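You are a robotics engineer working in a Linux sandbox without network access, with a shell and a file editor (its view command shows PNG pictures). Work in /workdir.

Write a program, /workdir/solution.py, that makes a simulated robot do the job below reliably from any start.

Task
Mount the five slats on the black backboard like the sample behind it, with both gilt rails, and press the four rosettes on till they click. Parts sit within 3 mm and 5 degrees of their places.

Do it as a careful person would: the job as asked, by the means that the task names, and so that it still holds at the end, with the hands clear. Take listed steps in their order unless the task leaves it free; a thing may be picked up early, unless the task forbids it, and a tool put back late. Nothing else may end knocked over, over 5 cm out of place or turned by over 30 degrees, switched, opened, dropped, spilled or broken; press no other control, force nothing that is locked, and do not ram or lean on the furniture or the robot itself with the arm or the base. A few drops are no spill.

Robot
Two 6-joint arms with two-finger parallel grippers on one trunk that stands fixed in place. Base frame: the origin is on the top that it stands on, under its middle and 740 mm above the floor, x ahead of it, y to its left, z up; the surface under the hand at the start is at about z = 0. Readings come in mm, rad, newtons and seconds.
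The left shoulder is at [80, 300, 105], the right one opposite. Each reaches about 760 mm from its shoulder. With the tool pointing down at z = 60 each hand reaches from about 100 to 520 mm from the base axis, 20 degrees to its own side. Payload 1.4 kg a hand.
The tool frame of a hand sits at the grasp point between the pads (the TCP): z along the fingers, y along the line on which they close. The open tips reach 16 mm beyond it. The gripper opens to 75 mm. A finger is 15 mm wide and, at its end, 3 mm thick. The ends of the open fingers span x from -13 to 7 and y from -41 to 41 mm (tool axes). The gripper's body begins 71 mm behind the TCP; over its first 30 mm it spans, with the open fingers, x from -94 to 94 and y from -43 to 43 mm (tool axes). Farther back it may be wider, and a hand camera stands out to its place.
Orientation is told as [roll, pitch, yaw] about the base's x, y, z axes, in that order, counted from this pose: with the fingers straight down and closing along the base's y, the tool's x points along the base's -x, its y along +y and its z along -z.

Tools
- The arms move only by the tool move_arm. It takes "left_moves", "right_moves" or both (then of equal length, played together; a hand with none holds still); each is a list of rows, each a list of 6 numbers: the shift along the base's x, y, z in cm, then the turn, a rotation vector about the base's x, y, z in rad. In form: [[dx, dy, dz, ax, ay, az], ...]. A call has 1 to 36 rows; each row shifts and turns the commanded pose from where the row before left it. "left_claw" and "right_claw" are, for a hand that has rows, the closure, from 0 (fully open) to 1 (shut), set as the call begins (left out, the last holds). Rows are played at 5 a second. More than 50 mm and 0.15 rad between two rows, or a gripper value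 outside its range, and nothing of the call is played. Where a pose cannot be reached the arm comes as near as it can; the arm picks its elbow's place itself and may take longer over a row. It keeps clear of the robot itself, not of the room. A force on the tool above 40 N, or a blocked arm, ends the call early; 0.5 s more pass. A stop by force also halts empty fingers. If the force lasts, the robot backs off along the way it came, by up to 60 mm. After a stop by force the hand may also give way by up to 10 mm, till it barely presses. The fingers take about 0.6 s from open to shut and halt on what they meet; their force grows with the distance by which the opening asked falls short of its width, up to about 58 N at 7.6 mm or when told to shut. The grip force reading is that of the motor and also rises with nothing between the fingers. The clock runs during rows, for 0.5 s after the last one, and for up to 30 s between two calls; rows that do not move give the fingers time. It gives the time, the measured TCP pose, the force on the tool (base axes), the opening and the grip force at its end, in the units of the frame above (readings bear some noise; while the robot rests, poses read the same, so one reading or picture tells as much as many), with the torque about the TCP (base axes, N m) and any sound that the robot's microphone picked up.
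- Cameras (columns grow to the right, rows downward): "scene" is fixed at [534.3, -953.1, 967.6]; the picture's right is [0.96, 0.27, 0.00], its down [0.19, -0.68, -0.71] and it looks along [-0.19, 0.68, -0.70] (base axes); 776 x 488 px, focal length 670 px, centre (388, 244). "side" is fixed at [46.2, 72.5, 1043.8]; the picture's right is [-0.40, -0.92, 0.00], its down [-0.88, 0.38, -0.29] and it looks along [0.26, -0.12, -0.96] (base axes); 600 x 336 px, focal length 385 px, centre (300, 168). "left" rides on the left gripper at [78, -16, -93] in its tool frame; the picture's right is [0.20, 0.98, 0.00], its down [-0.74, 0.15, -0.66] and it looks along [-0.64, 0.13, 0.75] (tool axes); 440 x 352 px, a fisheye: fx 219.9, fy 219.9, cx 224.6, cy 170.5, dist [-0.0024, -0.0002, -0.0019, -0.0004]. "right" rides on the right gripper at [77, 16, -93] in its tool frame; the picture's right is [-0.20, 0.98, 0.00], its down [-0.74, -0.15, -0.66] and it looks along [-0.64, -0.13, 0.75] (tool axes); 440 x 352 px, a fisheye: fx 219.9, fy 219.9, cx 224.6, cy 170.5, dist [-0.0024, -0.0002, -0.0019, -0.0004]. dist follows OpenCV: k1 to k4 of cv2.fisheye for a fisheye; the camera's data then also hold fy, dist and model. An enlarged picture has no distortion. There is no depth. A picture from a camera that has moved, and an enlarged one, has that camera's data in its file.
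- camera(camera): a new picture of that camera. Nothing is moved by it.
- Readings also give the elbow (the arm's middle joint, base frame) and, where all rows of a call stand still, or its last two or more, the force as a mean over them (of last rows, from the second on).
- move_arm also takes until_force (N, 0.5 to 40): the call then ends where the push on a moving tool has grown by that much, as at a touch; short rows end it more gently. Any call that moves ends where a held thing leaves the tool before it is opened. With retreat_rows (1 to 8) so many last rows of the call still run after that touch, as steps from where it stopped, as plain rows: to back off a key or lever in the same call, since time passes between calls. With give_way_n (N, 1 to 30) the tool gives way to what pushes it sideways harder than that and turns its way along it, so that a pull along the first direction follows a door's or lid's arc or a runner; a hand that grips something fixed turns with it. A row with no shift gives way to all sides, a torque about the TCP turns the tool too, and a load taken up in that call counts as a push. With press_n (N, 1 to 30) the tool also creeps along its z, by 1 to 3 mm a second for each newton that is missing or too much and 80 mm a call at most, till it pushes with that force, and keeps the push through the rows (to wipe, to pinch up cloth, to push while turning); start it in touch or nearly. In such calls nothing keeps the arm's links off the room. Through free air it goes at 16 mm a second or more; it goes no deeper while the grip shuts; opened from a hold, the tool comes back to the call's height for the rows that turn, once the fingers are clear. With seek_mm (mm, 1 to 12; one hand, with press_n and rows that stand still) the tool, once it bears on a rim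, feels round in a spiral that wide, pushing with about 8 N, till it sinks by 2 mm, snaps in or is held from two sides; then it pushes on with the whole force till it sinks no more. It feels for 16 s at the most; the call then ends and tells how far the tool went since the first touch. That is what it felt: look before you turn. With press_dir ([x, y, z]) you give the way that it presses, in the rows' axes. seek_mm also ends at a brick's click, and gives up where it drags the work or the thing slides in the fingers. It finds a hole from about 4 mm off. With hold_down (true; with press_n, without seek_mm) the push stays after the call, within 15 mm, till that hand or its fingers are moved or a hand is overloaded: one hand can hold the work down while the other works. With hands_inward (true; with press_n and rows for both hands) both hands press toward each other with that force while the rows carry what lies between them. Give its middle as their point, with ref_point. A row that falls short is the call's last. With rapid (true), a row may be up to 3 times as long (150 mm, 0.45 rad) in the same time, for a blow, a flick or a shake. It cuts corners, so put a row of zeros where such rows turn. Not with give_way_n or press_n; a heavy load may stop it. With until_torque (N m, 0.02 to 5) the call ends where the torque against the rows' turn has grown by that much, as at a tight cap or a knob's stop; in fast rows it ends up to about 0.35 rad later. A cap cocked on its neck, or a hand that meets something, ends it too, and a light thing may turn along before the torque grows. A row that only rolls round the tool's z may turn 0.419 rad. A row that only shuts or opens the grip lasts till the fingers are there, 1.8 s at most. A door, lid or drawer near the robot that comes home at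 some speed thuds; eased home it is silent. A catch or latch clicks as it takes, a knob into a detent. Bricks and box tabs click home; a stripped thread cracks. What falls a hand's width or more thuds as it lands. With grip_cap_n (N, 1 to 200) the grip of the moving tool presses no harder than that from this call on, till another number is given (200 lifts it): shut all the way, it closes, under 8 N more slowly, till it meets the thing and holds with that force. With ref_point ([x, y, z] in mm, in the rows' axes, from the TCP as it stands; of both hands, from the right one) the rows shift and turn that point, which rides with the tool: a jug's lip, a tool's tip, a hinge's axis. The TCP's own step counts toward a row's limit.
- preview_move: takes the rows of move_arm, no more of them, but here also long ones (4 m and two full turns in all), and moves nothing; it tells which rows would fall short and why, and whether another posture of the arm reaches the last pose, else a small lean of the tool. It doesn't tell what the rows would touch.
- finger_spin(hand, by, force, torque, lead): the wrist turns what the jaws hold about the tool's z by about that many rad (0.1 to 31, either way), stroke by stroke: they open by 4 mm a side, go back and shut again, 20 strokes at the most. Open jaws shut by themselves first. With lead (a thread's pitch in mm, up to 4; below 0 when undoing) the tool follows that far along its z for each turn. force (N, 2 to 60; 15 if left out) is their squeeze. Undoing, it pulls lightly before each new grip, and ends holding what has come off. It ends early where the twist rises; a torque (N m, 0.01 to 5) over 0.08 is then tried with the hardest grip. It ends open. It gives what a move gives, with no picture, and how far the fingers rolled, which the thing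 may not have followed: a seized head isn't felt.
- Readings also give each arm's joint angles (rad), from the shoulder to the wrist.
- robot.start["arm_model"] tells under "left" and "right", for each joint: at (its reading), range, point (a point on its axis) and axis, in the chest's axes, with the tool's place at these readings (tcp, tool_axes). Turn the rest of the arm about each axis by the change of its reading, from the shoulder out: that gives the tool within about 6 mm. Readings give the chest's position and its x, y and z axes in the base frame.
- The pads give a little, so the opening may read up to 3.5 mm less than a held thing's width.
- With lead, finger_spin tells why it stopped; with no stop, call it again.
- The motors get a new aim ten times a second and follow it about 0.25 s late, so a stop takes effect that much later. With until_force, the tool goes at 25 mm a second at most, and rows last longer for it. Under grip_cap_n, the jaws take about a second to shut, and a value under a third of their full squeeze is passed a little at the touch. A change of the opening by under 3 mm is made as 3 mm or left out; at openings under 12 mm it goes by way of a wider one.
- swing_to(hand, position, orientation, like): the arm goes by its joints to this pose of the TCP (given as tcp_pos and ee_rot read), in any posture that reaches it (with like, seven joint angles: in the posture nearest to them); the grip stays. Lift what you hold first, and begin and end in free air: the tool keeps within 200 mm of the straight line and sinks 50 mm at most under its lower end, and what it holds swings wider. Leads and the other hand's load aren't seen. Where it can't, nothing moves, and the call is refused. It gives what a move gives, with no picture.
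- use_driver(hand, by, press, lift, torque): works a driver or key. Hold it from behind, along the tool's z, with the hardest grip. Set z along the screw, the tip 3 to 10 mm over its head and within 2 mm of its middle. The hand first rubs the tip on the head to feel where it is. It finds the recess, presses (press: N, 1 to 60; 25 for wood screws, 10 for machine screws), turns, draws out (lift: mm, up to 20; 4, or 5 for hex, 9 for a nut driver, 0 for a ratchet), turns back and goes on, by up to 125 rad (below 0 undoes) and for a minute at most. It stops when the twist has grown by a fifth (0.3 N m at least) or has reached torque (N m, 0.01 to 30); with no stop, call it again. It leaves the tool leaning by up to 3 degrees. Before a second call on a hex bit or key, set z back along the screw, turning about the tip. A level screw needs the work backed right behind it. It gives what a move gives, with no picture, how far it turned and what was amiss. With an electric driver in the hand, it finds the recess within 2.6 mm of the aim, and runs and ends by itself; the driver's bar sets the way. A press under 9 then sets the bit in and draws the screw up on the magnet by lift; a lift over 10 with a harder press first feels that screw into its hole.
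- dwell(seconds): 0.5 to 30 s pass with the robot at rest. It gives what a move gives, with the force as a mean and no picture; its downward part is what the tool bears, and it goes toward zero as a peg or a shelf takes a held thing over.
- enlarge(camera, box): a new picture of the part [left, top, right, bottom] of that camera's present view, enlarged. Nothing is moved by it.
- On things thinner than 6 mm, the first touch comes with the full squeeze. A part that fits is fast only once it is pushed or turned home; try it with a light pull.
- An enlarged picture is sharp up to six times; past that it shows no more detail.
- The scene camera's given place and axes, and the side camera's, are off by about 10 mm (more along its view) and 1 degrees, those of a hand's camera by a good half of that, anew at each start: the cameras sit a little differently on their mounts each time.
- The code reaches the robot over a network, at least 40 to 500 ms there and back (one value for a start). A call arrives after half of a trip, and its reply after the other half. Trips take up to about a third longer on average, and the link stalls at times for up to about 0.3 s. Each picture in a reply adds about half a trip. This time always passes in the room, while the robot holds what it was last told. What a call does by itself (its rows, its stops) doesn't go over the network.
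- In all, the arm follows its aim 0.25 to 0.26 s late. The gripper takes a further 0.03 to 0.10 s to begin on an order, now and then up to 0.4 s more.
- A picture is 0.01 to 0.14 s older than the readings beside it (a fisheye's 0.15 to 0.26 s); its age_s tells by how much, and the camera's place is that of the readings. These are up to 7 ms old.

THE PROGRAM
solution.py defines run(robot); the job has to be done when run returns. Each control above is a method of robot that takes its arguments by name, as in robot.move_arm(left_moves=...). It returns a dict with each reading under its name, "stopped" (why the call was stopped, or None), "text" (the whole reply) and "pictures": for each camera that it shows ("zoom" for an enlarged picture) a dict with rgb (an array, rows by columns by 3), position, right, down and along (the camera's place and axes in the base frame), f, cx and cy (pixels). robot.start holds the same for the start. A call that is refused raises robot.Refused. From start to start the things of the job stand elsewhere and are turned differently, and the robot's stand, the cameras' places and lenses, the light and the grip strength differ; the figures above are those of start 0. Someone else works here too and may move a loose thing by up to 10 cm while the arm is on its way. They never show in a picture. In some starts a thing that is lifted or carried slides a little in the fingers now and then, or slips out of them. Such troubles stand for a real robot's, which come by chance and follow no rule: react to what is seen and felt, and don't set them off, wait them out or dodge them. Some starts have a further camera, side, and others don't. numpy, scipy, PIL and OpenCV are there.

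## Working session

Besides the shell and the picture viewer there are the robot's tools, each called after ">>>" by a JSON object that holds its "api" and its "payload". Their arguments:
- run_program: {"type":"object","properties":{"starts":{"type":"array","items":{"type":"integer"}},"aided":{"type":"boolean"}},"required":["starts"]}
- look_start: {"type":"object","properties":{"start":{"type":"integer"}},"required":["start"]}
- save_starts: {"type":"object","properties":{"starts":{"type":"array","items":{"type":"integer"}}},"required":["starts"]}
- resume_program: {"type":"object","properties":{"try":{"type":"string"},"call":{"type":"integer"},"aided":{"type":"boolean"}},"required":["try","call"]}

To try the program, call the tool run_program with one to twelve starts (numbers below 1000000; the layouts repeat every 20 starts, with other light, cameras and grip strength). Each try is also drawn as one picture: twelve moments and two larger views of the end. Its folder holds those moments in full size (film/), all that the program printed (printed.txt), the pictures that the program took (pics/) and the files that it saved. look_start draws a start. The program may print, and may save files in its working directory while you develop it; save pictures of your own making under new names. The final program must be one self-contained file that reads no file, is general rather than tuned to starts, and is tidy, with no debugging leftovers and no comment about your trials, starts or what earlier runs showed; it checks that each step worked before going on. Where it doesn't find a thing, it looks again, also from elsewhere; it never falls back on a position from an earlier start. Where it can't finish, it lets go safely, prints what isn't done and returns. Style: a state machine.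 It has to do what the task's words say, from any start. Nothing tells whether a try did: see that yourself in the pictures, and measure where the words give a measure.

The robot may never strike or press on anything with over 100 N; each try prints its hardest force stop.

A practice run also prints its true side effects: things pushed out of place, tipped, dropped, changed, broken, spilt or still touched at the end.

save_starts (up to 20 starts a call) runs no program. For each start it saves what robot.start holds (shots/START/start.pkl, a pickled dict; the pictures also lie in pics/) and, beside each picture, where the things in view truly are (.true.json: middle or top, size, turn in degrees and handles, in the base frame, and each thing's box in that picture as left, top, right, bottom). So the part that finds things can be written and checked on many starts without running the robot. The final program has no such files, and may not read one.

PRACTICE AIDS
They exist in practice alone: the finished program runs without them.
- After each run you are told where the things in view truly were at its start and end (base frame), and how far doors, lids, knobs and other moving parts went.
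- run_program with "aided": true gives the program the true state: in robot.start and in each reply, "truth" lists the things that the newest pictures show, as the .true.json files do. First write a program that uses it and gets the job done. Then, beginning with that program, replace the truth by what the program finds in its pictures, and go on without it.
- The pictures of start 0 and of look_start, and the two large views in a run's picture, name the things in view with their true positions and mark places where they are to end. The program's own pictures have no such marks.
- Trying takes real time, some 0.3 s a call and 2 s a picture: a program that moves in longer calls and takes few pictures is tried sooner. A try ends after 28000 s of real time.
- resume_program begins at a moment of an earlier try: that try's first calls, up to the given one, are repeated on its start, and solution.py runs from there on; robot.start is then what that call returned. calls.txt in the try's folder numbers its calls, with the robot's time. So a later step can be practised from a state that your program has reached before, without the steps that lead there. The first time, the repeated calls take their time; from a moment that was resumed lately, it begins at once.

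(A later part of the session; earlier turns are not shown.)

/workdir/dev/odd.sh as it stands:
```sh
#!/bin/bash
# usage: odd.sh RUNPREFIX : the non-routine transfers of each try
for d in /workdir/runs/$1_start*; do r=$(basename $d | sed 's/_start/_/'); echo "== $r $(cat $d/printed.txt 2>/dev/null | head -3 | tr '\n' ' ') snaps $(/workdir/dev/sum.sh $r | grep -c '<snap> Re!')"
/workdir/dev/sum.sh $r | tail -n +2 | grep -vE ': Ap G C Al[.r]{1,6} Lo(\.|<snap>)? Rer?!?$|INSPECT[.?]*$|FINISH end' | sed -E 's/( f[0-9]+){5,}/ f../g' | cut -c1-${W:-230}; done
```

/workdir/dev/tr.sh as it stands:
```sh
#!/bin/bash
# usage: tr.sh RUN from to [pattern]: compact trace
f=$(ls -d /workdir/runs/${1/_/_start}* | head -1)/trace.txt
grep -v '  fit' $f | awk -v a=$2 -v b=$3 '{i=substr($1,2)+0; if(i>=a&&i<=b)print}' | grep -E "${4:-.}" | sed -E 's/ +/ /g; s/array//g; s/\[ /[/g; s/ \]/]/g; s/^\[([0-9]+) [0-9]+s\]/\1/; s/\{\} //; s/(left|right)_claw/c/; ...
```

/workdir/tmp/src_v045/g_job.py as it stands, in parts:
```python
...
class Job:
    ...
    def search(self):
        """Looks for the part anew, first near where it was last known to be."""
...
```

>>> {"api": "run_program", "payload": {"starts": [2042,2065,2086,2108,2131,2153,2174,2198,2200,2222]}}

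```text
start 2042: the program ran to its end; ended at 1086 s after 437 calls; force stops 0; side effects: none; picture: runs/045_start2042/film.png
truly, at the start (base frame, mm): small red slat middle [266.0, -260.0, 6.0], turned -93.0 degrees; small blue slat middle [240.0, 266.0, 6.0], turned -87.0 degrees; small purple slat middle [280.0, -191.0, 6.0], turned -87.0 degrees; small green slat middle [220.0, 432.0, 6.0], turned -89.0 degrees; small orange slat middle [311.0, 354.0, 6.0], turned -97.0 degrees; gilt rail middle [450.0, 219.0, 6.0], turned -85.0 degrees; gilt rail middle [432.0, -144.0, 6.0], turned -91.0 degrees; red rosette middle [594.0, 230.0, 9.0], turned -112.0 degrees; red rosette middle [526.0, 299.0, 9.0], turned -44.0 degrees; red rosette middle [573.0, -181.0, 9.0], turned 107.0 degrees; red rosette middle [528.0, -230.0, 9.0], turned 79.0 degrees; brass thumb nut middle [414.0, -378.0, 8.0], turned 90.0 degrees; medium butterfly key middle [319.0, -377.0, 11.0], turned -86.0 degrees; brass thumb nut middle [414.0, -441.0, 8.0], turned 90.0 degrees; pale batten middle [264.0, -443.0, 9.0], turned -89.0 degrees; large butterfly key middle [214.0, -377.0, 11.0], turned -95.0 degrees
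truly, at the end (base frame, mm): small red slat middle [266.0, 146.0, 26.0], turned -90.0 degrees; small blue slat middle [272.0, 93.0, 26.0], turned -90.0 degrees; small purple slat middle [277.0, 39.0, 26.0], turned -90.0 degrees; small green slat middle [272.0, -16.0, 26.0], turned -89.0 degrees; small orange slat middle [266.0, -69.0, 26.0], turned -90.0 degrees; gilt rail middle [294.0, 38.0, 38.0], turned -90.0 degrees; gilt rail middle [199.0, 39.0, 38.0], turned -90.0 degrees; red rosette middle [294.0, 186.0, 53.0], turned -109.0 degrees; red rosette middle [199.0, -110.0, 53.0], turned -134.0 degrees; red rosette middle [199.0, 186.0, 53.0], turned -180.0 degrees; red rosette middle [294.0, -110.0, 53.0], turned 155.0 degrees; large butterfly key middle [214.0, -377.0, 11.0], turned -95.0 degrees; medium butterfly key middle [319.0, -377.0, 11.0], turned -86.0 degrees; pale batten middle [264.0, -443.0, 9.0], turned -89.0 degrees; brass thumb nut middle [414.0, -378.0, 8.0], turned 90.0 degrees; brass thumb nut middle [414.0, -441.0, 8.0], turned 90.0 degrees

start 2065: the program ran to its end; ended at 1963 s after 820 calls; force stops 0; side effects: none; picture: runs/045_start2065/film.png
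truly, at the start (base frame, mm): small red slat middle [260.0, -332.0, 6.0], turned -101.0 degrees; small blue slat middle [316.0, 217.0, 6.0], turned -91.0 degrees; small purple slat middle [340.0, -231.0, 6.0], turned -93.0 degrees; small green slat middle [311.0, 373.0, 6.0], turned -86.0 degrees; small orange slat middle [342.0, 295.0, 6.0], turned -93.0 degrees; gilt rail middle [494.0, 176.0, 6.0], turned -90.0 degrees; gilt rail middle [486.0, -223.0, 6.0], turned -96.0 degrees; red rosette middle [622.0, 206.0, 9.0], turned 112.0 degrees; red rosette middle [557.0, 274.0, 9.0], turned 112.0 degrees; red rosette middle [559.0, -223.0, 9.0], turned 119.0 degrees; red rosette middle [632.0, -232.0, 9.0], turned 161.0 degrees; medium butterfly key middle [369.0, -427.0, 11.0], turned -86.0 degrees; brass thumb nut middle [464.0, -428.0, 8.0], turned 90.0 degrees; large butterfly key middle [264.0, -427.0, 11.0], turned -95.0 degrees; brass thumb nut middle [464.0, -491.0, 8.0], turned 90.0 degrees; pale batten middle [314.0, -493.0, 9.0], turned -89.0 degrees
truly, at the end (base frame, mm): small red slat middle [318.0, 97.0, 26.0], turned -90.0 degrees; small blue slat middle [323.0, 43.0, 26.0], turned -90.0 degrees; small purple slat middle [327.0, -11.0, 26.0], turned -90.0 degrees; small green slat middle [324.0, -65.0, 26.0], turned -90.0 degrees; small orange slat middle [317.0, -119.0, 26.0], turned -90.0 degrees; gilt rail middle [345.0, -12.0, 38.0], turned -90.0 degrees; gilt rail middle [250.0, -11.0, 38.0], turned -90.0 degrees; red rosette middle [345.0, 137.0, 53.0], turned 111.0 degrees; red rosette middle [250.0, -159.0, 53.0], turned 35.0 degrees; red rosette middle [345.0, -159.0, 53.0], turned 104.0 degrees; red rosette middle [250.0, 137.0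, 53.0], turned -165.0 degrees; large butterfly key middle [264.0, -427.0, 11.0], turned -95.0 degrees; medium butterfly key middle [369.0, -427.0, 11.0], turned -86.0 degrees; pale batten middle [314.0, -493.0, 9.0], turned -89.0 degrees; brass thumb nut middle [464.0, -428.0, 8.0], turned 90.0 degrees; brass thumb nut middle [464.0, -491.0, 8.0], turned 90.0 degrees

start 2086: the program ran to its end; ended at 1126 s after 431 calls; force stops 0; side effects: none; picture: runs/045_start2086/film.png
truly, at the start (base frame, mm): small red slat middle [283.0, -384.0, 6.0], turned -90.0 degrees; small blue slat middle [290.0, 159.0, 6.0], turned -92.0 degrees; small purple slat middle [270.0, -286.0, 6.0], turned -86.0 degrees; small green slat middle [310.0, 317.0, 6.0], turned -89.0 degrees; small orange slat middle [320.0, 246.0, 6.0], turned -90.0 degrees; gilt rail middle [475.0, 158.0, 6.0], turned -88.0 degrees; gilt rail middle [486.0, -230.0, 6.0], turned -88.0 degrees; red rosette middle [553.0, 195.0, 9.0], turned 36.0 degrees; red rosette middle [552.0, 258.0, 9.0], turned -27.0 degrees; red rosette middle [576.0, -274.0, 9.0], turned 80.0 degrees; red rosette middle [441.0, -293.0, 9.0], turned 111.0 degrees; medium butterfly key middle [369.0, -477.0, 11.0], turned -86.0 degrees; brass thumb nut middle [464.0, -478.0, 8.0], turned 90.0 degrees; large butterfly key middle [264.0, -477.0, 11.0], turned -95.0 degrees; black backboard middle [329.0, -62.0, 29.0], turned -90.0 degrees; brass thumb nut middle [464.0, -541.0, 8.0], turned 90.0 degrees
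truly, at the end (base frame, mm): small red slat middle [317.0, 45.0, 26.0], turned -90.0 degrees; small blue slat middle [322.0, -9.0, 26.0], turned -90.0 degrees; small purple slat middle [328.0, -62.0, 26.0], turned -90.0 degrees; small green slat middle [323.0, -116.0, 26.0], turned -90.0 degrees; small orange slat middle [317.0, -170.0, 26.0], turned -90.0 degrees; gilt rail middle [249.0, -63.0, 38.0], turned -90.0 degrees; gilt rail middle [344.0, -63.0, 38.0], turned -90.0 degrees; red rosette middle [344.0, 86.0, 53.0], turned 42.0 degrees; red rosette middle [249.0, 86.0, 53.0], turned -26.0 degrees; red rosette middle [249.0, -210.0, 53.0], turned 77.0 degrees; red rosette middle [344.0, -210.0, 53.0], turned 110.0 degrees; large butterfly key middle [264.0, -477.0, 11.0], turned -95.0 degrees; medium butterfly key middle [369.0, -477.0, 11.0], turned -86.0 degrees; pale batten middle [314.0, -543.0, 9.0], turned -89.0 degrees; brass thumb nut middle [464.0, -478.0, 8.0], turned 90.0 degrees; brass thumb nut middle [464.0, -541.0, 8.0], turned 90.0 degrees

start 2108: the program ran to its end; ended at 1000 s after 404 calls; force stops 0; side effects: none; picture: runs/045_start2108/film.png
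truly, at the start (base frame, mm): small red slat middle [287.0, -383.0, 6.0], turned -73.0 degrees; small blue slat middle [313.0, 176.0, 6.0], turned -91.0 degrees; small purple slat middle [287.0, -284.0, 6.0], turned -91.0 degrees; small green slat middle [323.0, 314.0, 6.0], turned -87.0 degrees; small orange slat middle [238.0, 238.0, 6.0], turned -89.0 degrees; gilt rail middle [493.0, 151.0, 6.0], turned -85.0 degrees; gilt rail middle [497.0, -245.0, 6.0], turned -90.0 degrees; red rosette middle [590.0, 132.0, 9.0], turned 106.0 degrees; red rosette middle [576.0, 184.0, 9.0], turned -3.0 degrees; red rosette middle [440.0, -356.0, 9.0], turned 102.0 degrees; red rosette middle [585.0, -354.0, 9.0], turned -29.0 degrees; medium butterfly key middle [369.0, -477.0, 11.0], turned -86.0 degrees; brass thumb nut middle [464.0, -478.0, 8.0], turned 90.0 degrees; large butterfly key middle [264.0, -477.0, 11.0], turned -95.0 degrees; black backboard middle [329.0, -62.0, 29.0], turned -90.0 degrees; brass thumb nut middle [464.0, -541.0, 8.0], turned 90.0 degrees
truly, at the end (base frame, mm): small red slat middle [316.0, 46.0, 26.0], turned -90.0 degrees; small blue slat middle [323.0, -8.0, 26.0], turned -90.0 degrees; small purple slat middle [327.0, -62.0, 26.0], turned -90.0 degrees; small green slat middle [323.0, -116.0, 26.0], turned -90.0 degrees; small orange slat middle [317.0, -170.0, 26.0], turned -90.0 degrees; gilt rail middle [249.0, -61.0, 38.0], turned -90.0 degrees; gilt rail middle [344.0, -62.0, 38.0], turned -90.0 degrees; red rosette middle [249.0, -210.0, 53.0], turned 16.0 degrees; red rosette middle [249.0, 86.0, 53.0], turned 13.0 degrees; red rosette middle [344.0, -210.0, 53.0], turned 105.0 degrees; red rosette middle [344.0, 86.0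, 53.0], turned 31.0 degrees; large butterfly key middle [264.0, -477.0, 11.0], turned -95.0 degrees; medium butterfly key middle [369.0, -477.0, 11.0], turned -86.0 degrees; pale batten middle [314.0, -543.0, 9.0], turned -89.0 degrees; brass thumb nut middle [464.0, -478.0, 8.0], turned 90.0 degrees; brass thumb nut middle [464.0, -541.0, 8.0], turned 90.0 degrees

start 2131: the program ran to its end; ended at 1110 s after 456 calls; force stops 0; side effects: none; picture: runs/045_start2131/film.png
truly, at the start (base frame, mm): small red slat middle [375.0, -314.0, 6.0], turned -77.0 degrees; small blue slat middle [349.0, 224.0, 6.0], turned -94.0 degrees; small purple slat middle [368.0, -231.0, 6.0], turned -92.0 degrees; small green slat middle [309.0, 369.0, 6.0], turned 102.0 degrees; small orange slat middle [312.0, 288.0, 6.0], turned -92.0 degrees; gilt rail middle [481.0, 165.0, 6.0], turned -87.0 degrees; gilt rail middle [512.0, -233.0, 6.0], turned -89.0 degrees; red rosette middle [532.0, 190.0, 9.0], turned 122.0 degrees; red rosette middle [559.0, 311.0, 9.0], turned 87.0 degrees; red rosette middle [594.0, -256.0, 9.0], turned 92.0 degrees; red rosette middle [659.0, -255.0, 9.0], turned 63.0 degrees; medium butterfly key middle [369.0, -427.0, 11.0], turned -86.0 degrees; brass thumb nut middle [464.0, -428.0, 8.0], turned 90.0 degrees; large butterfly key middle [264.0, -427.0, 11.0], turned -95.0 degrees; brass thumb nut middle [464.0, -491.0, 8.0], turned 90.0 degrees; pale batten middle [314.0, -493.0, 9.0], turned -89.0 degrees
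truly, at the end (base frame, mm): small red slat middle [317.0, 97.0, 26.0], turned -90.0 degrees; small blue slat middle [322.0, 42.0, 26.0], turned -90.0 degrees; small purple slat middle [327.0, -12.0, 26.0], turned -90.0 degrees; small green slat middle [323.0, -66.0, 26.0], turned -90.0 degrees; small orange slat middle [317.0, -120.0, 26.0], turned -90.0 degrees; gilt rail middle [249.0, -12.0, 38.0], turned -90.0 degrees; gilt rail middle [344.0, -12.0, 38.0], turned -90.0 degrees; red rosette middle [249.0, 136.0, 53.0], turned 78.0 degrees; red rosette middle [344.0, 136.0, 53.0], turned 87.0 degrees; red rosette middle [344.0, -160.0, 53.0], turned 93.0 degrees; red rosette middle [249.0, -160.0, 53.0], turned 155.0 degrees; large butterfly key middle [264.0, -427.0, 11.0], turned -95.0 degrees; medium butterfly key middle [369.0, -427.0, 11.0], turned -86.0 degrees; pale batten middle [314.0, -493.0, 9.0], turned -89.0 degrees; brass thumb nut middle [464.0, -428.0, 8.0], turned 90.0 degrees; brass thumb nut middle [464.0, -491.0, 8.0], turned 90.0 degrees

start 2153: the program ran to its end; ended at 1081 s after 441 calls; force stops 0; side effects: none; picture: runs/045_start2153/film.png
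truly, at the start (base frame, mm): small red slat middle [212.0, -209.0, 6.0], turned -89.0 degrees; small blue slat middle [344.0, 298.0, 6.0], turned -89.0 degrees; small purple slat middle [324.0, -137.0, 6.0], turned -92.0 degrees; small green slat middle [321.0, 449.0, 6.0], turned -91.0 degrees; small orange slat middle [242.0, 377.0, 6.0], turned -87.0 degrees; gilt rail middle [513.0, 290.0, 6.0], turned -90.0 degrees; gilt rail middle [498.0, -134.0, 6.0], turned -93.0 degrees; red rosette middle [631.0, 294.0, 9.0], turned 83.0 degrees; red rosette middle [447.0, 383.0, 9.0], turned 88.0 degrees; red rosette middle [591.0, -140.0, 9.0], turned 66.0 degrees; red rosette middle [565.0, -219.0, 9.0], turned 91.0 degrees; medium butterfly key middle [369.0, -327.0, 11.0], turned -86.0 degrees; brass thumb nut middle [464.0, -328.0, 8.0], turned 90.0 degrees; brass thumb nut middle [464.0, -391.0, 8.0], turned 90.0 degrees; pale batten middle [314.0, -393.0, 9.0], turned -89.0 degrees; large butterfly key middle [264.0, -327.0, 11.0], turned -95.0 degrees
truly, at the end (base frame, mm): small red slat middle [316.0, 196.0, 26.0], turned -89.0 degrees; small blue slat middle [323.0, 142.0, 26.0], turned -89.0 degrees; small purple slat middle [327.0, 89.0, 26.0], turned -90.0 degrees; small green slat middle [322.0, 35.0, 26.0], turned -90.0 degrees; small orange slat middle [317.0, -19.0, 26.0], turned -90.0 degrees; gilt rail middle [344.0, 88.0, 38.0], turned -90.0 degrees; gilt rail middle [249.0, 89.0, 38.0], turned -90.0 degrees; red rosette middle [249.0, 236.0, 53.0], turned 95.0 degrees; red rosette middle [344.0, 236.0, 53.0], turned 87.0 degrees; red rosette middle [249.0, -60.0, 53.0], turned -9.0 degrees; red rosette middle [344.0, -60.0, 53.0], turned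 92.0 degrees; large butterfly key middle [264.0, -327.0, 11.0], turned -95.0 degrees; medium butterfly key middle [369.0, -327.0, 11.0], turned -86.0 degrees; pale batten middle [314.0, -393.0, 9.0], turned -89.0 degrees; brass thumb nut middle [464.0, -328.0, 8.0], turned 90.0 degrees; brass thumb nut middle [464.0, -391.0, 8.0], turned 90.0 degrees

start 2174: the program ran to its end; ended at 1027 s after 401 calls; force stops 0; side effects: none; picture: runs/045_start2174/film.png
truly, at the start (base frame, mm): small red slat middle [305.0, -318.0, 6.0], turned -90.0 degrees; small blue slat middle [322.0, 202.0, 6.0], turned -87.0 degrees; small purple slat middle [324.0, -230.0, 6.0], turned -86.0 degrees; small green slat middle [261.0, 370.0, 6.0], turned -83.0 degrees; small orange slat middle [362.0, 297.0, 6.0], turned -92.0 degrees; gilt rail middle [498.0, 223.0, 6.0], turned -93.0 degrees; gilt rail middle [480.0, -189.0, 6.0], turned -90.0 degrees; red rosette middle [600.0, 237.0, 9.0], turned -144.0 degrees; red rosette middle [640.0, 186.0, 9.0], turned 102.0 degrees; red rosette middle [586.0, -228.0, 9.0], turned -129.0 degrees; red rosette middle [542.0, -280.0, 9.0], turned 60.0 degrees; medium butterfly key middle [369.0, -427.0, 11.0], turned -86.0 degrees; brass thumb nut middle [464.0, -428.0, 8.0], turned 90.0 degrees; large butterfly key middle [264.0, -427.0, 11.0], turned -95.0 degrees; brass thumb nut middle [464.0, -491.0, 8.0], turned 90.0 degrees; pale batten middle [314.0, -493.0, 9.0], turned -89.0 degrees
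truly, at the end (base frame, mm): small red slat middle [317.0, 96.0, 26.0], turned -90.0 degrees; small blue slat middle [323.0, 42.0, 26.0], turned -90.0 degrees; small purple slat middle [327.0, -12.0, 26.0], turned -90.0 degrees; small green slat middle [323.0, -66.0, 26.0], turned -90.0 degrees; small orange slat middle [317.0, -120.0, 26.0], turned -90.0 degrees; gilt rail middle [250.0, -12.0, 38.0], turned -90.0 degrees; gilt rail middle [344.0, -12.0, 38.0], turned -90.0 degrees; red rosette middle [344.0, 136.0, 53.0], turned -132.0 degrees; red rosette middle [344.0, -160.0, 53.0], turned 116.0 degrees; red rosette middle [249.0, -160.0, 53.0], turned 65.0 degrees; red rosette middle [249.0, 136.0, 53.0], turned 119.0 degrees; large butterfly key middle [264.0, -427.0, 11.0], turned -95.0 degrees; medium butterfly key middle [369.0, -427.0, 11.0], turned -86.0 degrees; pale batten middle [314.0, -493.0, 9.0], turned -89.0 degrees; brass thumb nut middle [464.0, -428.0, 8.0], turned 90.0 degrees; brass thumb nut middle [464.0, -491.0, 8.0], turned 90.0 degrees

start 2198: the program ran to its end; ended at 940 s after 401 calls; force stops 0; side effects: none; picture: runs/045_start2198/film.png
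truly, at the start (base frame, mm): small red slat middle [298.0, -224.0, 6.0], turned -78.0 degrees; small blue slat middle [270.0, 303.0, 6.0], turned -97.0 degrees; small purple slat middle [292.0, -137.0, 6.0], turned -96.0 degrees; small green slat middle [294.0, 472.0, 6.0], turned -92.0 degrees; small orange slat middle [252.0, 391.0, 6.0], turned -101.0 degrees; gilt rail middle [492.0, 246.0, 6.0], turned -88.0 degrees; gilt rail middle [491.0, -120.0, 6.0], turned -95.0 degrees; red rosette middle [610.0, 300.0, 9.0], turned 108.0 degrees; red rosette middle [589.0, 368.0, 9.0], turned 119.0 degrees; red rosette middle [436.0, -134.0, 9.0], turned 92.0 degrees; red rosette middle [570.0, -191.0, 9.0], turned 51.0 degrees; medium butterfly key middle [369.0, -327.0, 11.0], turned -86.0 degrees; brass thumb nut middle [464.0, -328.0, 8.0], turned 90.0 degrees; brass thumb nut middle [464.0, -391.0, 8.0], turned 90.0 degrees; pale batten middle [314.0, -393.0, 9.0], turned -89.0 degrees; large butterfly key middle [264.0, -327.0, 11.0], turned -95.0 degrees
truly, at the end (base frame, mm): small red slat middle [317.0, 196.0, 26.0], turned -90.0 degrees; small blue slat middle [323.0, 142.0, 26.0], turned -89.0 degrees; small purple slat middle [327.0, 88.0, 26.0], turned -90.0 degrees; small green slat middle [323.0, 34.0, 26.0], turned -90.0 degrees; small orange slat middle [317.0, -20.0, 26.0], turned -90.0 degrees; gilt rail middle [345.0, 88.0, 38.0], turned -90.0 degrees; gilt rail middle [250.0, 88.0, 38.0], turned -90.0 degrees; red rosette middle [249.0, 236.0, 53.0], turned 107.0 degrees; red rosette middle [344.0, 236.0, 53.0], turned 118.0 degrees; red rosette middle [249.0, -60.0, 53.0], turned 135.0 degrees; red rosette middle [344.0, -60.0, 53.0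], turned 42.0 degrees; large butterfly key middle [264.0, -327.0, 11.0], turned -95.0 degrees; medium butterfly key middle [369.0, -327.0, 11.0], turned -86.0 degrees; pale batten middle [314.0, -393.0, 9.0], turned -89.0 degrees; brass thumb nut middle [464.0, -328.0, 8.0], turned 90.0 degrees; brass thumb nut middle [464.0, -391.0, 8.0], turned 90.0 degrees

start 2200: the program ran to its end; ended at 1033 s after 397 calls; force stops 0; side effects: none; picture: runs/045_start2200/film.png
truly, at the start (base frame, mm): small red slat middle [317.0, -336.0, 6.0], turned -104.0 degrees; small blue slat middle [337.0, 212.0, 6.0], turned -89.0 degrees; small purple slat middle [267.0, -232.0, 6.0], turned -91.0 degrees; small green slat middle [233.0, 364.0, 6.0], turned -82.0 degrees; small orange slat middle [333.0, 279.0, 6.0], turned -88.0 degrees; gilt rail middle [501.0, 207.0, 6.0], turned -90.0 degrees; gilt rail middle [487.0, -235.0, 6.0], turned -89.0 degrees; red rosette middle [458.0, 292.0, 9.0], turned 106.0 degrees; red rosette middle [567.0, 257.0, 9.0], turned 118.0 degrees; red rosette middle [600.0, -219.0, 9.0], turned 73.0 degrees; red rosette middle [537.0, -351.0, 9.0], turned 88.0 degrees; medium butterfly key middle [369.0, -427.0, 11.0], turned -86.0 degrees; brass thumb nut middle [464.0, -428.0, 8.0], turned 90.0 degrees; large butterfly key middle [264.0, -427.0, 11.0], turned -95.0 degrees; brass thumb nut middle [464.0, -491.0, 8.0], turned 90.0 degrees; pale batten middle [314.0, -493.0, 9.0], turned -89.0 degrees
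truly, at the end (base frame, mm): small red slat middle [317.0, 96.0, 26.0], turned -90.0 degrees; small blue slat middle [323.0, 41.0, 26.0], turned -90.0 degrees; small purple slat middle [327.0, -12.0, 26.0], turned -90.0 degrees; small green slat middle [323.0, -67.0, 26.0], turned -90.0 degrees; small orange slat middle [316.0, -120.0, 26.0], turned -90.0 degrees; gilt rail middle [344.0, -12.0, 38.0], turned -90.0 degrees; gilt rail middle [249.0, -13.0, 38.0], turned -90.0 degrees; red rosette middle [344.0, 136.0, 53.0], turned 76.0 degrees; red rosette middle [249.0, -160.0, 53.0], turned 42.0 degrees; red rosette middle [344.0, -160.0, 53.0], turned -30.0 degrees; red rosette middle [249.0, 136.0, 53.0], turned 148.0 degrees; large butterfly key middle [264.0, -427.0, 11.0], turned -95.0 degrees; medium butterfly key middle [369.0, -427.0, 11.0], turned -86.0 degrees; pale batten middle [314.0, -493.0, 9.0], turned -89.0 degrees; brass thumb nut middle [464.0, -428.0, 8.0], turned 90.0 degrees; brass thumb nut middle [464.0, -491.0, 8.0], turned 90.0 degrees

start 2222: the program ran to its end; ended at 1054 s after 445 calls; force stops 0; side effects: none; picture: runs/045_start2222/film.png
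truly, at the start (base frame, mm): small red slat middle [266.0, -260.0, 6.0], turned -93.0 degrees; small blue slat middle [240.0, 266.0, 6.0], turned -87.0 degrees; small purple slat middle [280.0, -191.0, 6.0], turned -87.0 degrees; small green slat middle [220.0, 432.0, 6.0], turned -89.0 degrees; small orange slat middle [311.0, 354.0, 6.0], turned -97.0 degrees; gilt rail middle [450.0, 219.0, 6.0], turned -85.0 degrees; gilt rail middle [432.0, -144.0, 6.0], turned -91.0 degrees; red rosette middle [594.0, 230.0, 9.0], turned -112.0 degrees; red rosette middle [526.0, 299.0, 9.0], turned -44.0 degrees; red rosette middle [573.0, -181.0, 9.0], turned 107.0 degrees; red rosette middle [528.0, -230.0, 9.0], turned 79.0 degrees; brass thumb nut middle [414.0, -378.0, 8.0], turned 90.0 degrees; medium butterfly key middle [319.0, -377.0, 11.0], turned -86.0 degrees; brass thumb nut middle [414.0, -441.0, 8.0], turned 90.0 degrees; pale batten middle [264.0, -443.0, 9.0], turned -89.0 degrees; large butterfly key middle [214.0, -377.0, 11.0], turned -95.0 degrees
truly, at the end (base frame, mm): small red slat middle [267.0, 146.0, 26.0], turned -90.0 degrees; small blue slat middle [273.0, 92.0, 26.0], turned -90.0 degrees; small purple slat middle [277.0, 38.0, 26.0], turned -90.0 degrees; small green slat middle [272.0, -16.0, 26.0], turned -90.0 degrees; small orange slat middle [267.0, -70.0, 26.0], turned -90.0 degrees; gilt rail middle [294.0, 38.0, 38.0], turned -90.0 degrees; gilt rail middle [199.0, 38.0, 38.0], turned -90.0 degrees; red rosette middle [294.0, 186.0, 53.0], turned -106.0 degrees; red rosette middle [199.0, -110.0, 53.0], turned -120.0 degrees; red rosette middle [199.0, 186.0, 53.0], turned -179.0 degrees; red rosette middle [294.0, -110.0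, 53.0], turned 154.0 degrees; large butterfly key middle [214.0, -377.0, 11.0], turned -95.0 degrees; medium butterfly key middle [319.0, -377.0, 11.0], turned -86.0 degrees; pale batten middle [264.0, -443.0, 9.0], turned -89.0 degrees; brass thumb nut middle [414.0, -378.0, 8.0], turned 90.0 degrees; brass thumb nut middle [414.0, -441.0, 8.0], turned 90.0 degrees
```

```bash
cd /workdir && W=260 dev/odd.sh 045
```

```text
== 045_2042  snaps 4
77 red R(4,-298 y-6 l20)->(0,108 y0) c4.0: Ap
159 green L(-43,399 y0 l-0)->(0,-54 y0) c3.2: Ap G C Al.... Lo. C Al..... Lo. Re!
378 rosette L(340,206 y-90 l44)->(170,260 y-0)~ c12.2: Ap
== 045_2065  snaps 4
309 rosette R(171,-259 y-60 l0)->(48,-148 y-15) c0.1: Ap G C Al.. Lo. C Al.. Lo<snap> Re!
421 rosette R(162,-261 y-15 l20)->(-48,148 y60) c2.0: Ap G C Al... Lo. C Al.... Lo. C Alr.... Lo. C Al... Lo. C Al.. Lo. C Al.. Lo. C Alr.r. Lo Rer
562 rosette R(164,-263 y0 l20)->(-48,148 y60) c2.0: Ap G C Al... Lo. C Al.. Lo. C Al.. Lo. C Al... Lo. C Al.... Lo. C Alr.. Lo. C Alr.r. Lo Rer
698 rosette R(163,-265 y15 l20)->(-48,148 y60) c2.0: Ap G C Al... Lo. C Al... Lo. C Al.. Lo. C Alr.... Lo. C Al...... Lo<snap> Re!
== 045_2086  snaps 4
115 orange R(8,28 y0 l20)->(0,-108 y0) c2.2: Ap G C{ stopped in row 7 (right hand): the held thing left the tool; the commanded pose is now th} SEARCH f77 f25
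241 gilt R(192,-218 y93 l-0)->(48,0 y90) c0.4: Ap
284 rosette L(253,260 y0 l20)->(48,148 y0) c2.1: Ap G C Al... Lo. C Al... Lo<snap> Re!
== 045_2108  snaps 4
216 gilt R(203,-264 y90 l-0)->(48,0 y90) c0.2: Ap G C Al.. Lo. C Al.... Lo. Re!
== 045_2131  snaps 4
197 gilt L(181,261 y-87 l-0)->(-48,0 y-90) c0.1: Ap G C Al... Lo. C Al.... Lo. Re!
405 rosette R(171,-258 y-90 l-0)->(-48,-148 y-0) c0.1: Ap G C Al... Lo. C Al... Lo<snap> Re!
== 045_2153  snaps 4
279 rosette R(262,-310 y0 l20)->(48,-148 y0) c2.1: Ap G C Al.... Lo. C Al.. Lo<snap> Re!
== 045_2174  snaps 4
205 gilt R(176,-260 y90 l10)->(48,0 y90) c3.3: Ap
270 rosette R(263,-223 y0 l20)->(48,-148 y0) c6.5: Ap? SEARCH f92
== 045_2198  snaps 4
== 045_2200  snaps 4
74 red R(7,-320 y-12 l20)->(0,108 y0) c2.3: Ap G C{ w 0.0 F None stopped in row 4 (right hand): the held thing left the tool; the commanded p} SEARCH f70 f25
163 purple R(-51,-222 y0 l10)->(0,0 y0) c5.8: Ap?? SEARCH f60 f25 f82 f26
== 045_2222  snaps 4
182 purple R(14,-233 y6 l-0)->(0,0 y0) c3.1: Ap G C{ stopped in row 7 (right hand): the held thing left the tool; the commanded pose is now th} SEARCH f68 f25
345 rosette R(318,-223 y0 l20)->(-48,148 y75) c2.8: Ap G C Alr...... Lo<snap> Re!
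```

```bash
cd /workdir && for d in runs/0{29,30,35,36,45}_start*; do r=$(basename $d | sed 's/_start/_/'); dev/sum.sh $r | grep -E 'rosette [LR]' | grep -v '~' | grep ' Lo' | sed "s/^/$r /"; done > tmp/ros.txt; python - <<'E'
import re,collections
c=collections.defaultdict(list)
for l in open('/workdir/tmp/ros.txt'):
    m=re.search(r'rosette ([LR])\(.* l(-?\d+)\)->\((-?\d+),(-?\d+) y(-?\d+)\)',l)
    arm,lean,x,y,yaw=m.group(1),*map(int,m.groups()[1:])
    cross=(arm=='L')!=(y>0)
    c[('cross' if cross else 'own','near' if x<0 else 'far',abs(lean))].append(len(re.findall(r' Lo',l)))
for k,v in sorted(c.items()): print(k,len(v),sorted(collections.Counter(v).items()))
E
W=200 dev/tr.sh 045_2065 421 560 'misses|seek|LOWER' | sed -E "s/\{'press_n.*4\}//; s/the right tool went since the first touch//" | awk '/LOWER/{print prev; f=2; next} f>0{print "    " $0; f--} {prev=$0}'
```

```text
('cross', 'far', 20) 5 [(1, 5)]
('cross', 'near', 10) 4 [(1, 4)]
('cross', 'near', 20) 32 [(1, 22), (2, 4), (3, 3), (5, 1), (7, 2)]
('own', 'far', 0) 39 [(1, 35), (2, 4)]
('own', 'far', 10) 4 [(1, 4)]
('own', 'far', 20) 36 [(1, 32), (2, 3), (3, 1)]
('own', 'near', 0) 38 [(1, 33), (2, 5)]
('own', 'near', 10) 2 [(1, 2)]
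('own', 'near', 20) 12 [(1, 10), (2, 1), (4, 1)]
440 misses [-0.5 -0.5 -1.7]
    441 mv r 5  [244.4, 128.7, 70.3] w 22.4 F [-0.8, -1.6, 9.4] : [0.2, 0.0, -0.6]
    443 misses [-0.1 0.3 7.9]
463 misses [0.8 -0.2 0.2]
    464 mv r 5  [245.9, 128.5, 69.9] w 22.4 F [-0.7, -1.7, 9.1] : [0.2, 0.0, -0.6]
    466 misses [1.4 0.6 7.5]
486 misses [0.7 0.0 2.3]
    487 mv r 5  [245.6, 129.2, 69.9] w 22.1 F [-0.7, -1.2, 9.1] : [0.1, 0.0, -0.6]
    489 misses [0.9 0.7 7.8]
506 misses [-0.3 -0.7 -1.5]
    507 mv r 5  [245.1, 128.7, 69.6] w 22.1 F [-0.5, -1.1, 9.1] : [0.1, -0.1, -0.7]
    509 misses [0.6 0.7 7.3]
523 misses [0.0 0.3 0.1]
    524 mv r 5  [245.1, 128.4, 69.5] w 22.1 F [-0.9, -1.5, 9.2] : [0.1, -0.1, -0.5]
    526 misses [-0.3 0.2 8.2]
539 misses [-0.1 0.6 0.2]
    540 mv r 5  [245.7, 128.9, 69.6] w 22.1 F [-0.7, -1.4, 9.2] : [0.1, -0.2, -0.6]
    542 misses [-0.2 0.7 8.3]
557 misses [-0.4 0.7 -1.9]
```

```bash
cd /workdir && W=200 dev/tr.sh 045_2065 690 800 'misses|seek|LOWER|register' | sed -E "s/\{'press_n.*4\}//; s/the right tool went since the first touch//" | awk '/LOWER/{print p2; print prev; f=3; next} f>0{print "    " $0; f--} {p2=prev; prev=$0}'; W=200 dev/tr.sh 045_2065 432 466 'mv|misses|register|measure' | sed -E "s/\{'press_n.*4\}//"; ls runs/045_start2065/ov | grep -E '^44[23]_'
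```

```text
693 register False 0 [0. 0. 0.] [0. -0. -0.]
693 misses [0.2 0.2 -0.2]
    697 register False 0 [0. 0. 0.] [-0. 0. -0.]
    711 register True 56 [-1.1 -0.7 -1.1] [-0.4 -0.0 0.2]
    711 misses [-1.0 0.3 11.8]
717 register True 70 [-0.2 -1.4 -1.0] [-0.3 0.1 0.0]
717 misses [0.3 -0.2 0.0]
    718 mv r 5  [246.9, 129.0, 71.1] w 22.1 F [-0.8, -1.2, 9.3] : [0.1, -0.1, -0.7]
    720 register True 76 [-0.5 -0.5 0.5] [-0.2 0.0 0.0]
    720 misses [1.2 1.9 7.5]
737 register True 76 [-0.0 -1.0 -0.2] [-0.1 0. 0.0]
737 misses [0.4 0.5 0.3]
    738 mv r 5  [246.0, 129.5, 70.4] w 22.1 F [-1.0, -1.8, 9.3] : [0.1, -0.2, -0.6]
    740 register True 75 [-0.6 -1.0 1.4] [-0.1 -0.0 0.0]
    740 misses [0.6 1.4 8.0]
754 register True 77 [-0.2 -1.2 -0.6] [-0.2 0.0 0.1]
754 misses [-0.0 0.1 0.7]
    755 mv r 5  [245.6, 128.7, 71.4] w 22.1 F [-0.9, -1.7, 9.3] : [0.1, 0.0, -0.5]
    757 register True 73 [-1.0 -0.7 0.1] [-0.1 0.0 -0.0]
    757 misses [0.1 0.7 7.9]
777 register True 75 [-0.3 -0.9 -0.6] [-0.2 0.0 0.1]
777 misses [-0.2 -0.7 1.2]
    778 mv r 5  [244.4, 127.1, 70.2] w 22.1 F [-0.9, -1.7, 9.2] : [0.0, -0.1, -0.6]
    780 register True 63 [0.0 -1.1 1.6] [-0.0 0.1 0.1]
    780 misses [-0.6 -0.3 8.1]
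432 mv r 8 [247.1, 129.6, 92.8] w 22.4 F [0.3, 0.8, -0.1] 
434 measure rosette [-46.6 149.1 72.3 0.0 -1.4 71.2] d [0.2 -0.1 -0.0 -0.1 -1.1 11.5] sup [78, 87, 79]
434 register True 54 [0.9 -0.4 -0.3] [-0.2 -0.0 -0.0]
434 misses [1.7 0.6 13.9]
435 mv r 21 [245.4, 130.5, 79.2] w 22.4 F [-1.0, -2.6, -0.6] 
437 measure rosette [-48.1 149.4 58.9 0.0 -0.5 71.2] d [0.1 0.0 -0.0 0.1 -0.2 11.1] sup [76, 88, 80]
437 register True 57 [0.6 -0.3 -0.0] [-0.2 0.2 0.0]
437 misses [-0.0 1.0 0.8]
438 mv r 20 [245.3, 128.7, 76.9] w 22.4 F [1.1, 2.5, 0.6] 
440 measure rosette [-48.2 147.4 56.9 -0.5 0.0 71.1] d [-0.0 -0.1 0.0 -0.4 0.1 11.1] sup [80, 87, 82]
440 register True 69 [0.2 0.0 -0.6] [-0.3 0.2 0.0]
440 misses [-0.5 -0.5 -1.7]
441 mv r 5  [244.4, 128.7, 70.3] w 22.4 F [-0.8, -1.6, 9.4] the right tool went since the first touch: [0.2, 0.0, -0.6]
443 measure rosette [-48.1 148.7 50.5 -1.0 -5.3 71.0] d [0.0 0.0 -0.0 -0.1 0.0 10.2] sup [80, 87, 80]
443 register True 60 [0.5 -0.3 1.4] [-0.2 0.1 0.0]
443 misses [-0.1 0.3 7.9]
444 mv r 4 [244.4, 128.7, 70.5] w 22.4 F [-0.9, -3.3, 4.8] 
445 mv r 4 [243.8, 127.8, 70.9] w 22.4 F [-1.5, -4.4, 3.7] 
446 mv r 4 [242.1, 124.2, 71.0] w 22.4 F [-1.4, -3.8, 0.9] 
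447 mv r 4 [241.1, 121.2, 71.4] w 22.4 F [-1.4, -4.0, 0.3] 
448 mv r 4 [238.6, 116.0, 70.1] w 22.4 F [-0.9, -2.1, -1.1] 
449 mv r 4 [238.3, 115.7, 74.3] w 22.4 F [-0.0, -1.2, -0.5] 
450 mv r 2 [238.4, 115.7, 74.3] w 22.4 F [-0.5, -1.0, -0.4] 
451 mv r 6 [238.4, 115.6, 87.8] w 22.4 F [-1.7, -4.3, -2.3] 
452 mv r 24 [245.9, 128.8, 88.3] w 22.4 F [-0.9, -2.2, -0.7] 
454 measure rosette [-47.2 147.4 68.3 0.0 1.6 70.4] d [-0.3 -0.0 0.0 0.0 1.3 10.7] sup [80, 83, 78]
454 register True 58 [0.2 -0.1 -1.2] [-0.2 0.0 0.0]
454 misses [1. 0.4 9.0]
455 mv r 20 [244.6, 129.1, 80.4] w 22.4 F [0.3, 0.2, 0.6] 
457 measure rosette [-48.7 148.3 61.1 -0.2 -0.0 70.4] d [-0.1 -0.0 0.0 -0.3 0.5 10.4] sup [78, 81, 78]
457 register True 57 [0.4 -0.6 -1.0] [-0.4 0.1 0.0]
457 misses [-0.3 0.8 1.9]
458 mv r 20 [244.3, 127.2, 75.2] w 22.4 F [0.6, 0.9, 0.0] 
460 measure rosette [-48.9 146.0 55.5 -0.3 -0.2 70.1] d [-0.0 -0.0 0.0 -0.4 -0.2 10.2] sup [82, 83, 78]
460 register True 77 [0.2 -0.6 -0.4] [-0.3 0.2 0.1]
460 misses [-0.7 -1.5 -2.8]
461 mv r 20 [245.4, 128.4, 79.1] w 22.4 F [0.1, 0.0, -0.2] 
463 measure rosette [-48.1 147.0 58.4 0.0 -1.0 70.8] d [-0.0 0.1 0.1 0.2 -0.7 11.0] sup [80, 84, 82]
463 register True 65 [1.0 -0.3 -0.1] [-0.2 0.0 -0.]
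463 misses [0.8 -0.2 0.2]
464 mv r 5  [245.9, 128.5, 69.9] w 22.4 F [-0.7, -1.7, 9.1] the right tool went since the first touch: [0.2, 0.0, -0.6]
466 measure rosette [-47.2 149.2 50.6 0.2 -7.4 69.6] d [0.3 0.0 -0.1 0.5 -0. 10.5] sup [76, 81, 78]
466 register True 72 [1.1 -0.5 0.9] [-0.0 -0.0 0.0]
466 misses [1.4 0.6 7.5]
443_328.jpg
443_329.jpg
443_330.jpg
443_331.jpg
```

```bash
cd /workdir && cat > solution.py <<'E'
def run(robot):
    h = "right" if robot.start["right_width"] < 24 and robot.start["right_width"] > 20 else "left"
    Z = [[0.0] * 6] * 5
    for mm in (8, 12):
        r = robot.move_arm(**{h + "_moves": Z}, press_n=12, press_dir=[0, 0, -1], seek_mm=mm)
        print(mm, r["time_s"], r[h + "_tcp_pos"], r[h + "_width"], r["stopped"], [l for l in r["text"].split("\n") if "heard" in l or "first touch" in l])
        if "snap" in r["text"]:
            break
E
```

```text
(no output)
```

>>> {"api": "resume_program", "payload": {"try": "045_start2065", "call": 441}}

```text
start 2065: the program ran to its end; ended at 1131 s after 2 calls; force stops 0; side effects: sp rosette3 is still touched; picture: runs/046_start2065/film.png
truly, at the start (base frame, mm): small red slat middle [260.0, -332.0, 6.0], turned -101.0 degrees; small blue slat middle [316.0, 217.0, 6.0], turned -91.0 degrees; small purple slat middle [340.0, -231.0, 6.0], turned -93.0 degrees; small green slat middle [311.0, 373.0, 6.0], turned -86.0 degrees; small orange slat middle [342.0, 295.0, 6.0], turned -93.0 degrees; gilt rail middle [494.0, 176.0, 6.0], turned -90.0 degrees; gilt rail middle [486.0, -223.0, 6.0], turned -96.0 degrees; red rosette middle [622.0, 206.0, 9.0], turned 112.0 degrees; red rosette middle [557.0, 274.0, 9.0], turned 112.0 degrees; red rosette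 middle [559.0, -223.0, 9.0], turned 119.0 degrees; red rosette middle [632.0, -232.0, 9.0], turned 161.0 degrees; medium butterfly key middle [369.0, -427.0, 11.0], turned -86.0 degrees; brass thumb nut middle [464.0, -428.0, 8.0], turned 90.0 degrees; large butterfly key middle [264.0, -427.0, 11.0], turned -95.0 degrees; brass thumb nut middle [464.0, -491.0, 8.0], turned 90.0 degrees; pale batten middle [314.0, -493.0, 9.0], turned -89.0 degrees
truly, at the end (base frame, mm): small red slat middle [317.0, 97.0, 26.0], turned -90.0 degrees; small blue slat middle [322.0, 43.0, 26.0], turned -90.0 degrees; small purple slat middle [327.0, -11.0, 26.0], turned -90.0 degrees; small green slat middle [323.0, -65.0, 26.0], turned -90.0 degrees; small orange slat middle [317.0, -119.0, 26.0], turned -90.0 degrees; gilt rail middle [344.0, -12.0, 38.0], turned -90.0 degrees; gilt rail middle [249.0, -11.0, 38.0], turned -90.0 degrees; red rosette middle [344.0, 137.0, 53.0], turned 111.0 degrees; red rosette middle [249.0, -159.0, 53.0], turned 35.0 degrees; red rosette middle [344.0, -159.0, 53.0], turned 104.0 degrees; red rosette middle [246.0, 134.0, 61.0], turned -139.0 degrees; black backboard middle [329.0, -11.0, 29.0], turned -90.0 degrees
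8 1114.2 [241.7, 130.0, 69.3] 22.4 None ['the right tool went since the first touch: [-0.5, 0.4, -0.2]']
12 1131.0 [240.5, 130.7, 69.0] 22.4 None ['the right tool went since the first touch: [-0.5, 0.5, -0.1]']
```

>>> {"api": "resume_program", "payload": {"try": "037_start1842", "call": 301}}

```text
start 1842: the program ran to its end; ended at 803 s after 2 calls; force stops 0; side effects: sp rosette1 is still touched; picture: runs/047_start1842/film.png
truly, at the start (base frame, mm): small red slat middle [266.0, -260.0, 6.0], turned -93.0 degrees; small blue slat middle [240.0, 266.0, 6.0], turned -87.0 degrees; small purple slat middle [280.0, -191.0, 6.0], turned -87.0 degrees; small green slat middle [220.0, 432.0, 6.0], turned -89.0 degrees; small orange slat middle [311.0, 354.0, 6.0], turned -97.0 degrees; gilt rail middle [450.0, 219.0, 6.0], turned -85.0 degrees; gilt rail middle [432.0, -144.0, 6.0], turned -91.0 degrees; red rosette middle [594.0, 230.0, 9.0], turned -112.0 degrees; red rosette middle [526.0, 299.0, 9.0], turned -44.0 degrees; red rosette middle [573.0, -181.0, 9.0], turned 107.0 degrees; red rosette middle [528.0, -230.0, 9.0], turned 79.0 degrees; brass thumb nut middle [414.0, -378.0, 8.0], turned 90.0 degrees; medium butterfly key middle [319.0, -377.0, 11.0], turned -86.0 degrees; brass thumb nut middle [414.0, -441.0, 8.0], turned 90.0 degrees; pale batten middle [264.0, -443.0, 9.0], turned -89.0 degrees; large butterfly key middle [214.0, -377.0, 11.0], turned -95.0 degrees
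truly, at the end (base frame, mm): small red slat middle [267.0, 145.0, 26.0], turned -90.0 degrees; small blue slat middle [273.0, 92.0, 26.0], turned -90.0 degrees; small purple slat middle [277.0, 38.0, 26.0], turned -90.0 degrees; small green slat middle [273.0, -16.0, 26.0], turned -90.0 degrees; small orange slat middle [267.0, -70.0, 26.0], turned -90.0 degrees; gilt rail middle [294.0, 37.0, 38.0], turned -90.0 degrees; gilt rail middle [199.0, 38.0, 38.0], turned -90.0 degrees; red rosette middle [594.0, 230.0, 9.0], turned -112.0 degrees; red rosette middle [201.0, -110.0, 62.0], turned -118.0 degrees; red rosette middle [573.0, -181.0, 9.0], turned 107.0 degrees; red rosette middle [528.0, -230.0, 9.0], turned 79.0 degrees; large butterfly key middle [211.0, -376.0, 11.0], turned -96.0 degrees; medium butterfly key middle [319.0, -377.0, 11.0], turned -86.0 degrees; pale batten middle [264.0, -443.0, 9.0], turned -89.0 degrees; brass thumb nut middle [414.0, -378.0, 8.0], turned 90.0 degrees; brass thumb nut middle [414.0, -441.0, 8.0], turned 90.0 degrees
8 784.9 [252.4, -380.6, 29.7] 23.8 None []
12 802.8 [252.5, -383.8, 18.6] 23.6 None ['the right tool went since the first touch: [0.5, -0.8, 0.3]']
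```

```bash
cd /workdir && cat > solution.py <<'E'
def run(robot):
    pass
E
ls runs/045_start2065/ov | grep -E '^(440|443)_' | tr '\n' ' '; python - <<'E'
import cv2,glob,numpy as np
d='/workdir/runs/045_start2065/ov/'
a=sorted(glob.glob(d+'440_*'));b=sorted(glob.glob(d+'443_*'))
ims=[cv2.imread(f) for f in (a[-2],a[-1],b[-2],b[-1])]
print([i.shape for i in ims])
o=np.vstack([np.hstack([ims[0][:,880:],ims[1][:,:880]]),np.hstack([ims[2][:,880:],ims[3][:,:880]])])
cv2.imwrite('/workdir/tmp/o.png',o)
E
```

```text
440_324.jpg 440_325.jpg 440_326.jpg 440_327.jpg 443_328.jpg 443_329.jpg 443_330.jpg 443_331.jpg [(704, 1584, 3), (704, 1584, 3), (704, 1584, 3), (704, 1584, 3)]
```

>>> {"api": "resume_program", "payload": {"try": "045_start2065", "call": 441}}

```text
start 2065: the program ran to its end; ended at 1097 s after 0 calls; force stops 0; side effects: sp rosette3 is still touched; picture: runs/048_start2065/film.png
truly, at the start (base frame, mm): small red slat middle [260.0, -332.0, 6.0], turned -101.0 degrees; small blue slat middle [316.0, 217.0, 6.0], turned -91.0 degrees; small purple slat middle [340.0, -231.0, 6.0], turned -93.0 degrees; small green slat middle [311.0, 373.0, 6.0], turned -86.0 degrees; small orange slat middle [342.0, 295.0, 6.0], turned -93.0 degrees; gilt rail middle [494.0, 176.0, 6.0], turned -90.0 degrees; gilt rail middle [486.0, -223.0, 6.0], turned -96.0 degrees; red rosette middle [622.0, 206.0, 9.0], turned 112.0 degrees; red rosette middle [557.0, 274.0, 9.0], turned 112.0 degrees; red rosette middle [559.0, -223.0, 9.0], turned 119.0 degrees; red rosette middle [632.0, -232.0, 9.0], turned 161.0 degrees; medium butterfly key middle [369.0, -427.0, 11.0], turned -86.0 degrees; brass thumb nut middle [464.0, -428.0,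 8.0], turned 90.0 degrees; large butterfly key middle [264.0, -427.0, 11.0], turned -95.0 degrees; brass thumb nut middle [464.0, -491.0, 8.0], turned 90.0 degrees; pale batten middle [314.0, -493.0, 9.0], turned -89.0 degrees
truly, at the end (base frame, mm): small red slat middle [317.0, 96.0, 26.0], turned -90.0 degrees; small blue slat middle [322.0, 42.0, 26.0], turned -90.0 degrees; small purple slat middle [327.0, -11.0, 26.0], turned -90.0 degrees; small green slat middle [323.0, -65.0, 26.0], turned -90.0 degrees; small orange slat middle [317.0, -120.0, 26.0], turned -90.0 degrees; gilt rail middle [344.0, -12.0, 38.0], turned -90.0 degrees; gilt rail middle [249.0, -11.0, 38.0], turned -90.0 degrees; red rosette middle [344.0, 136.0, 53.0], turned 111.0 degrees; red rosette middle [249.0, -160.0, 53.0], turned 35.0 degrees; red rosette middle [344.0, -160.0, 53.0], turned 104.0 degrees; red rosette middle [247.0, 133.0, 61.0], turned -137.0 degrees; black backboard middle [329.0, -12.0, 29.0], turned -90.0 degrees
```

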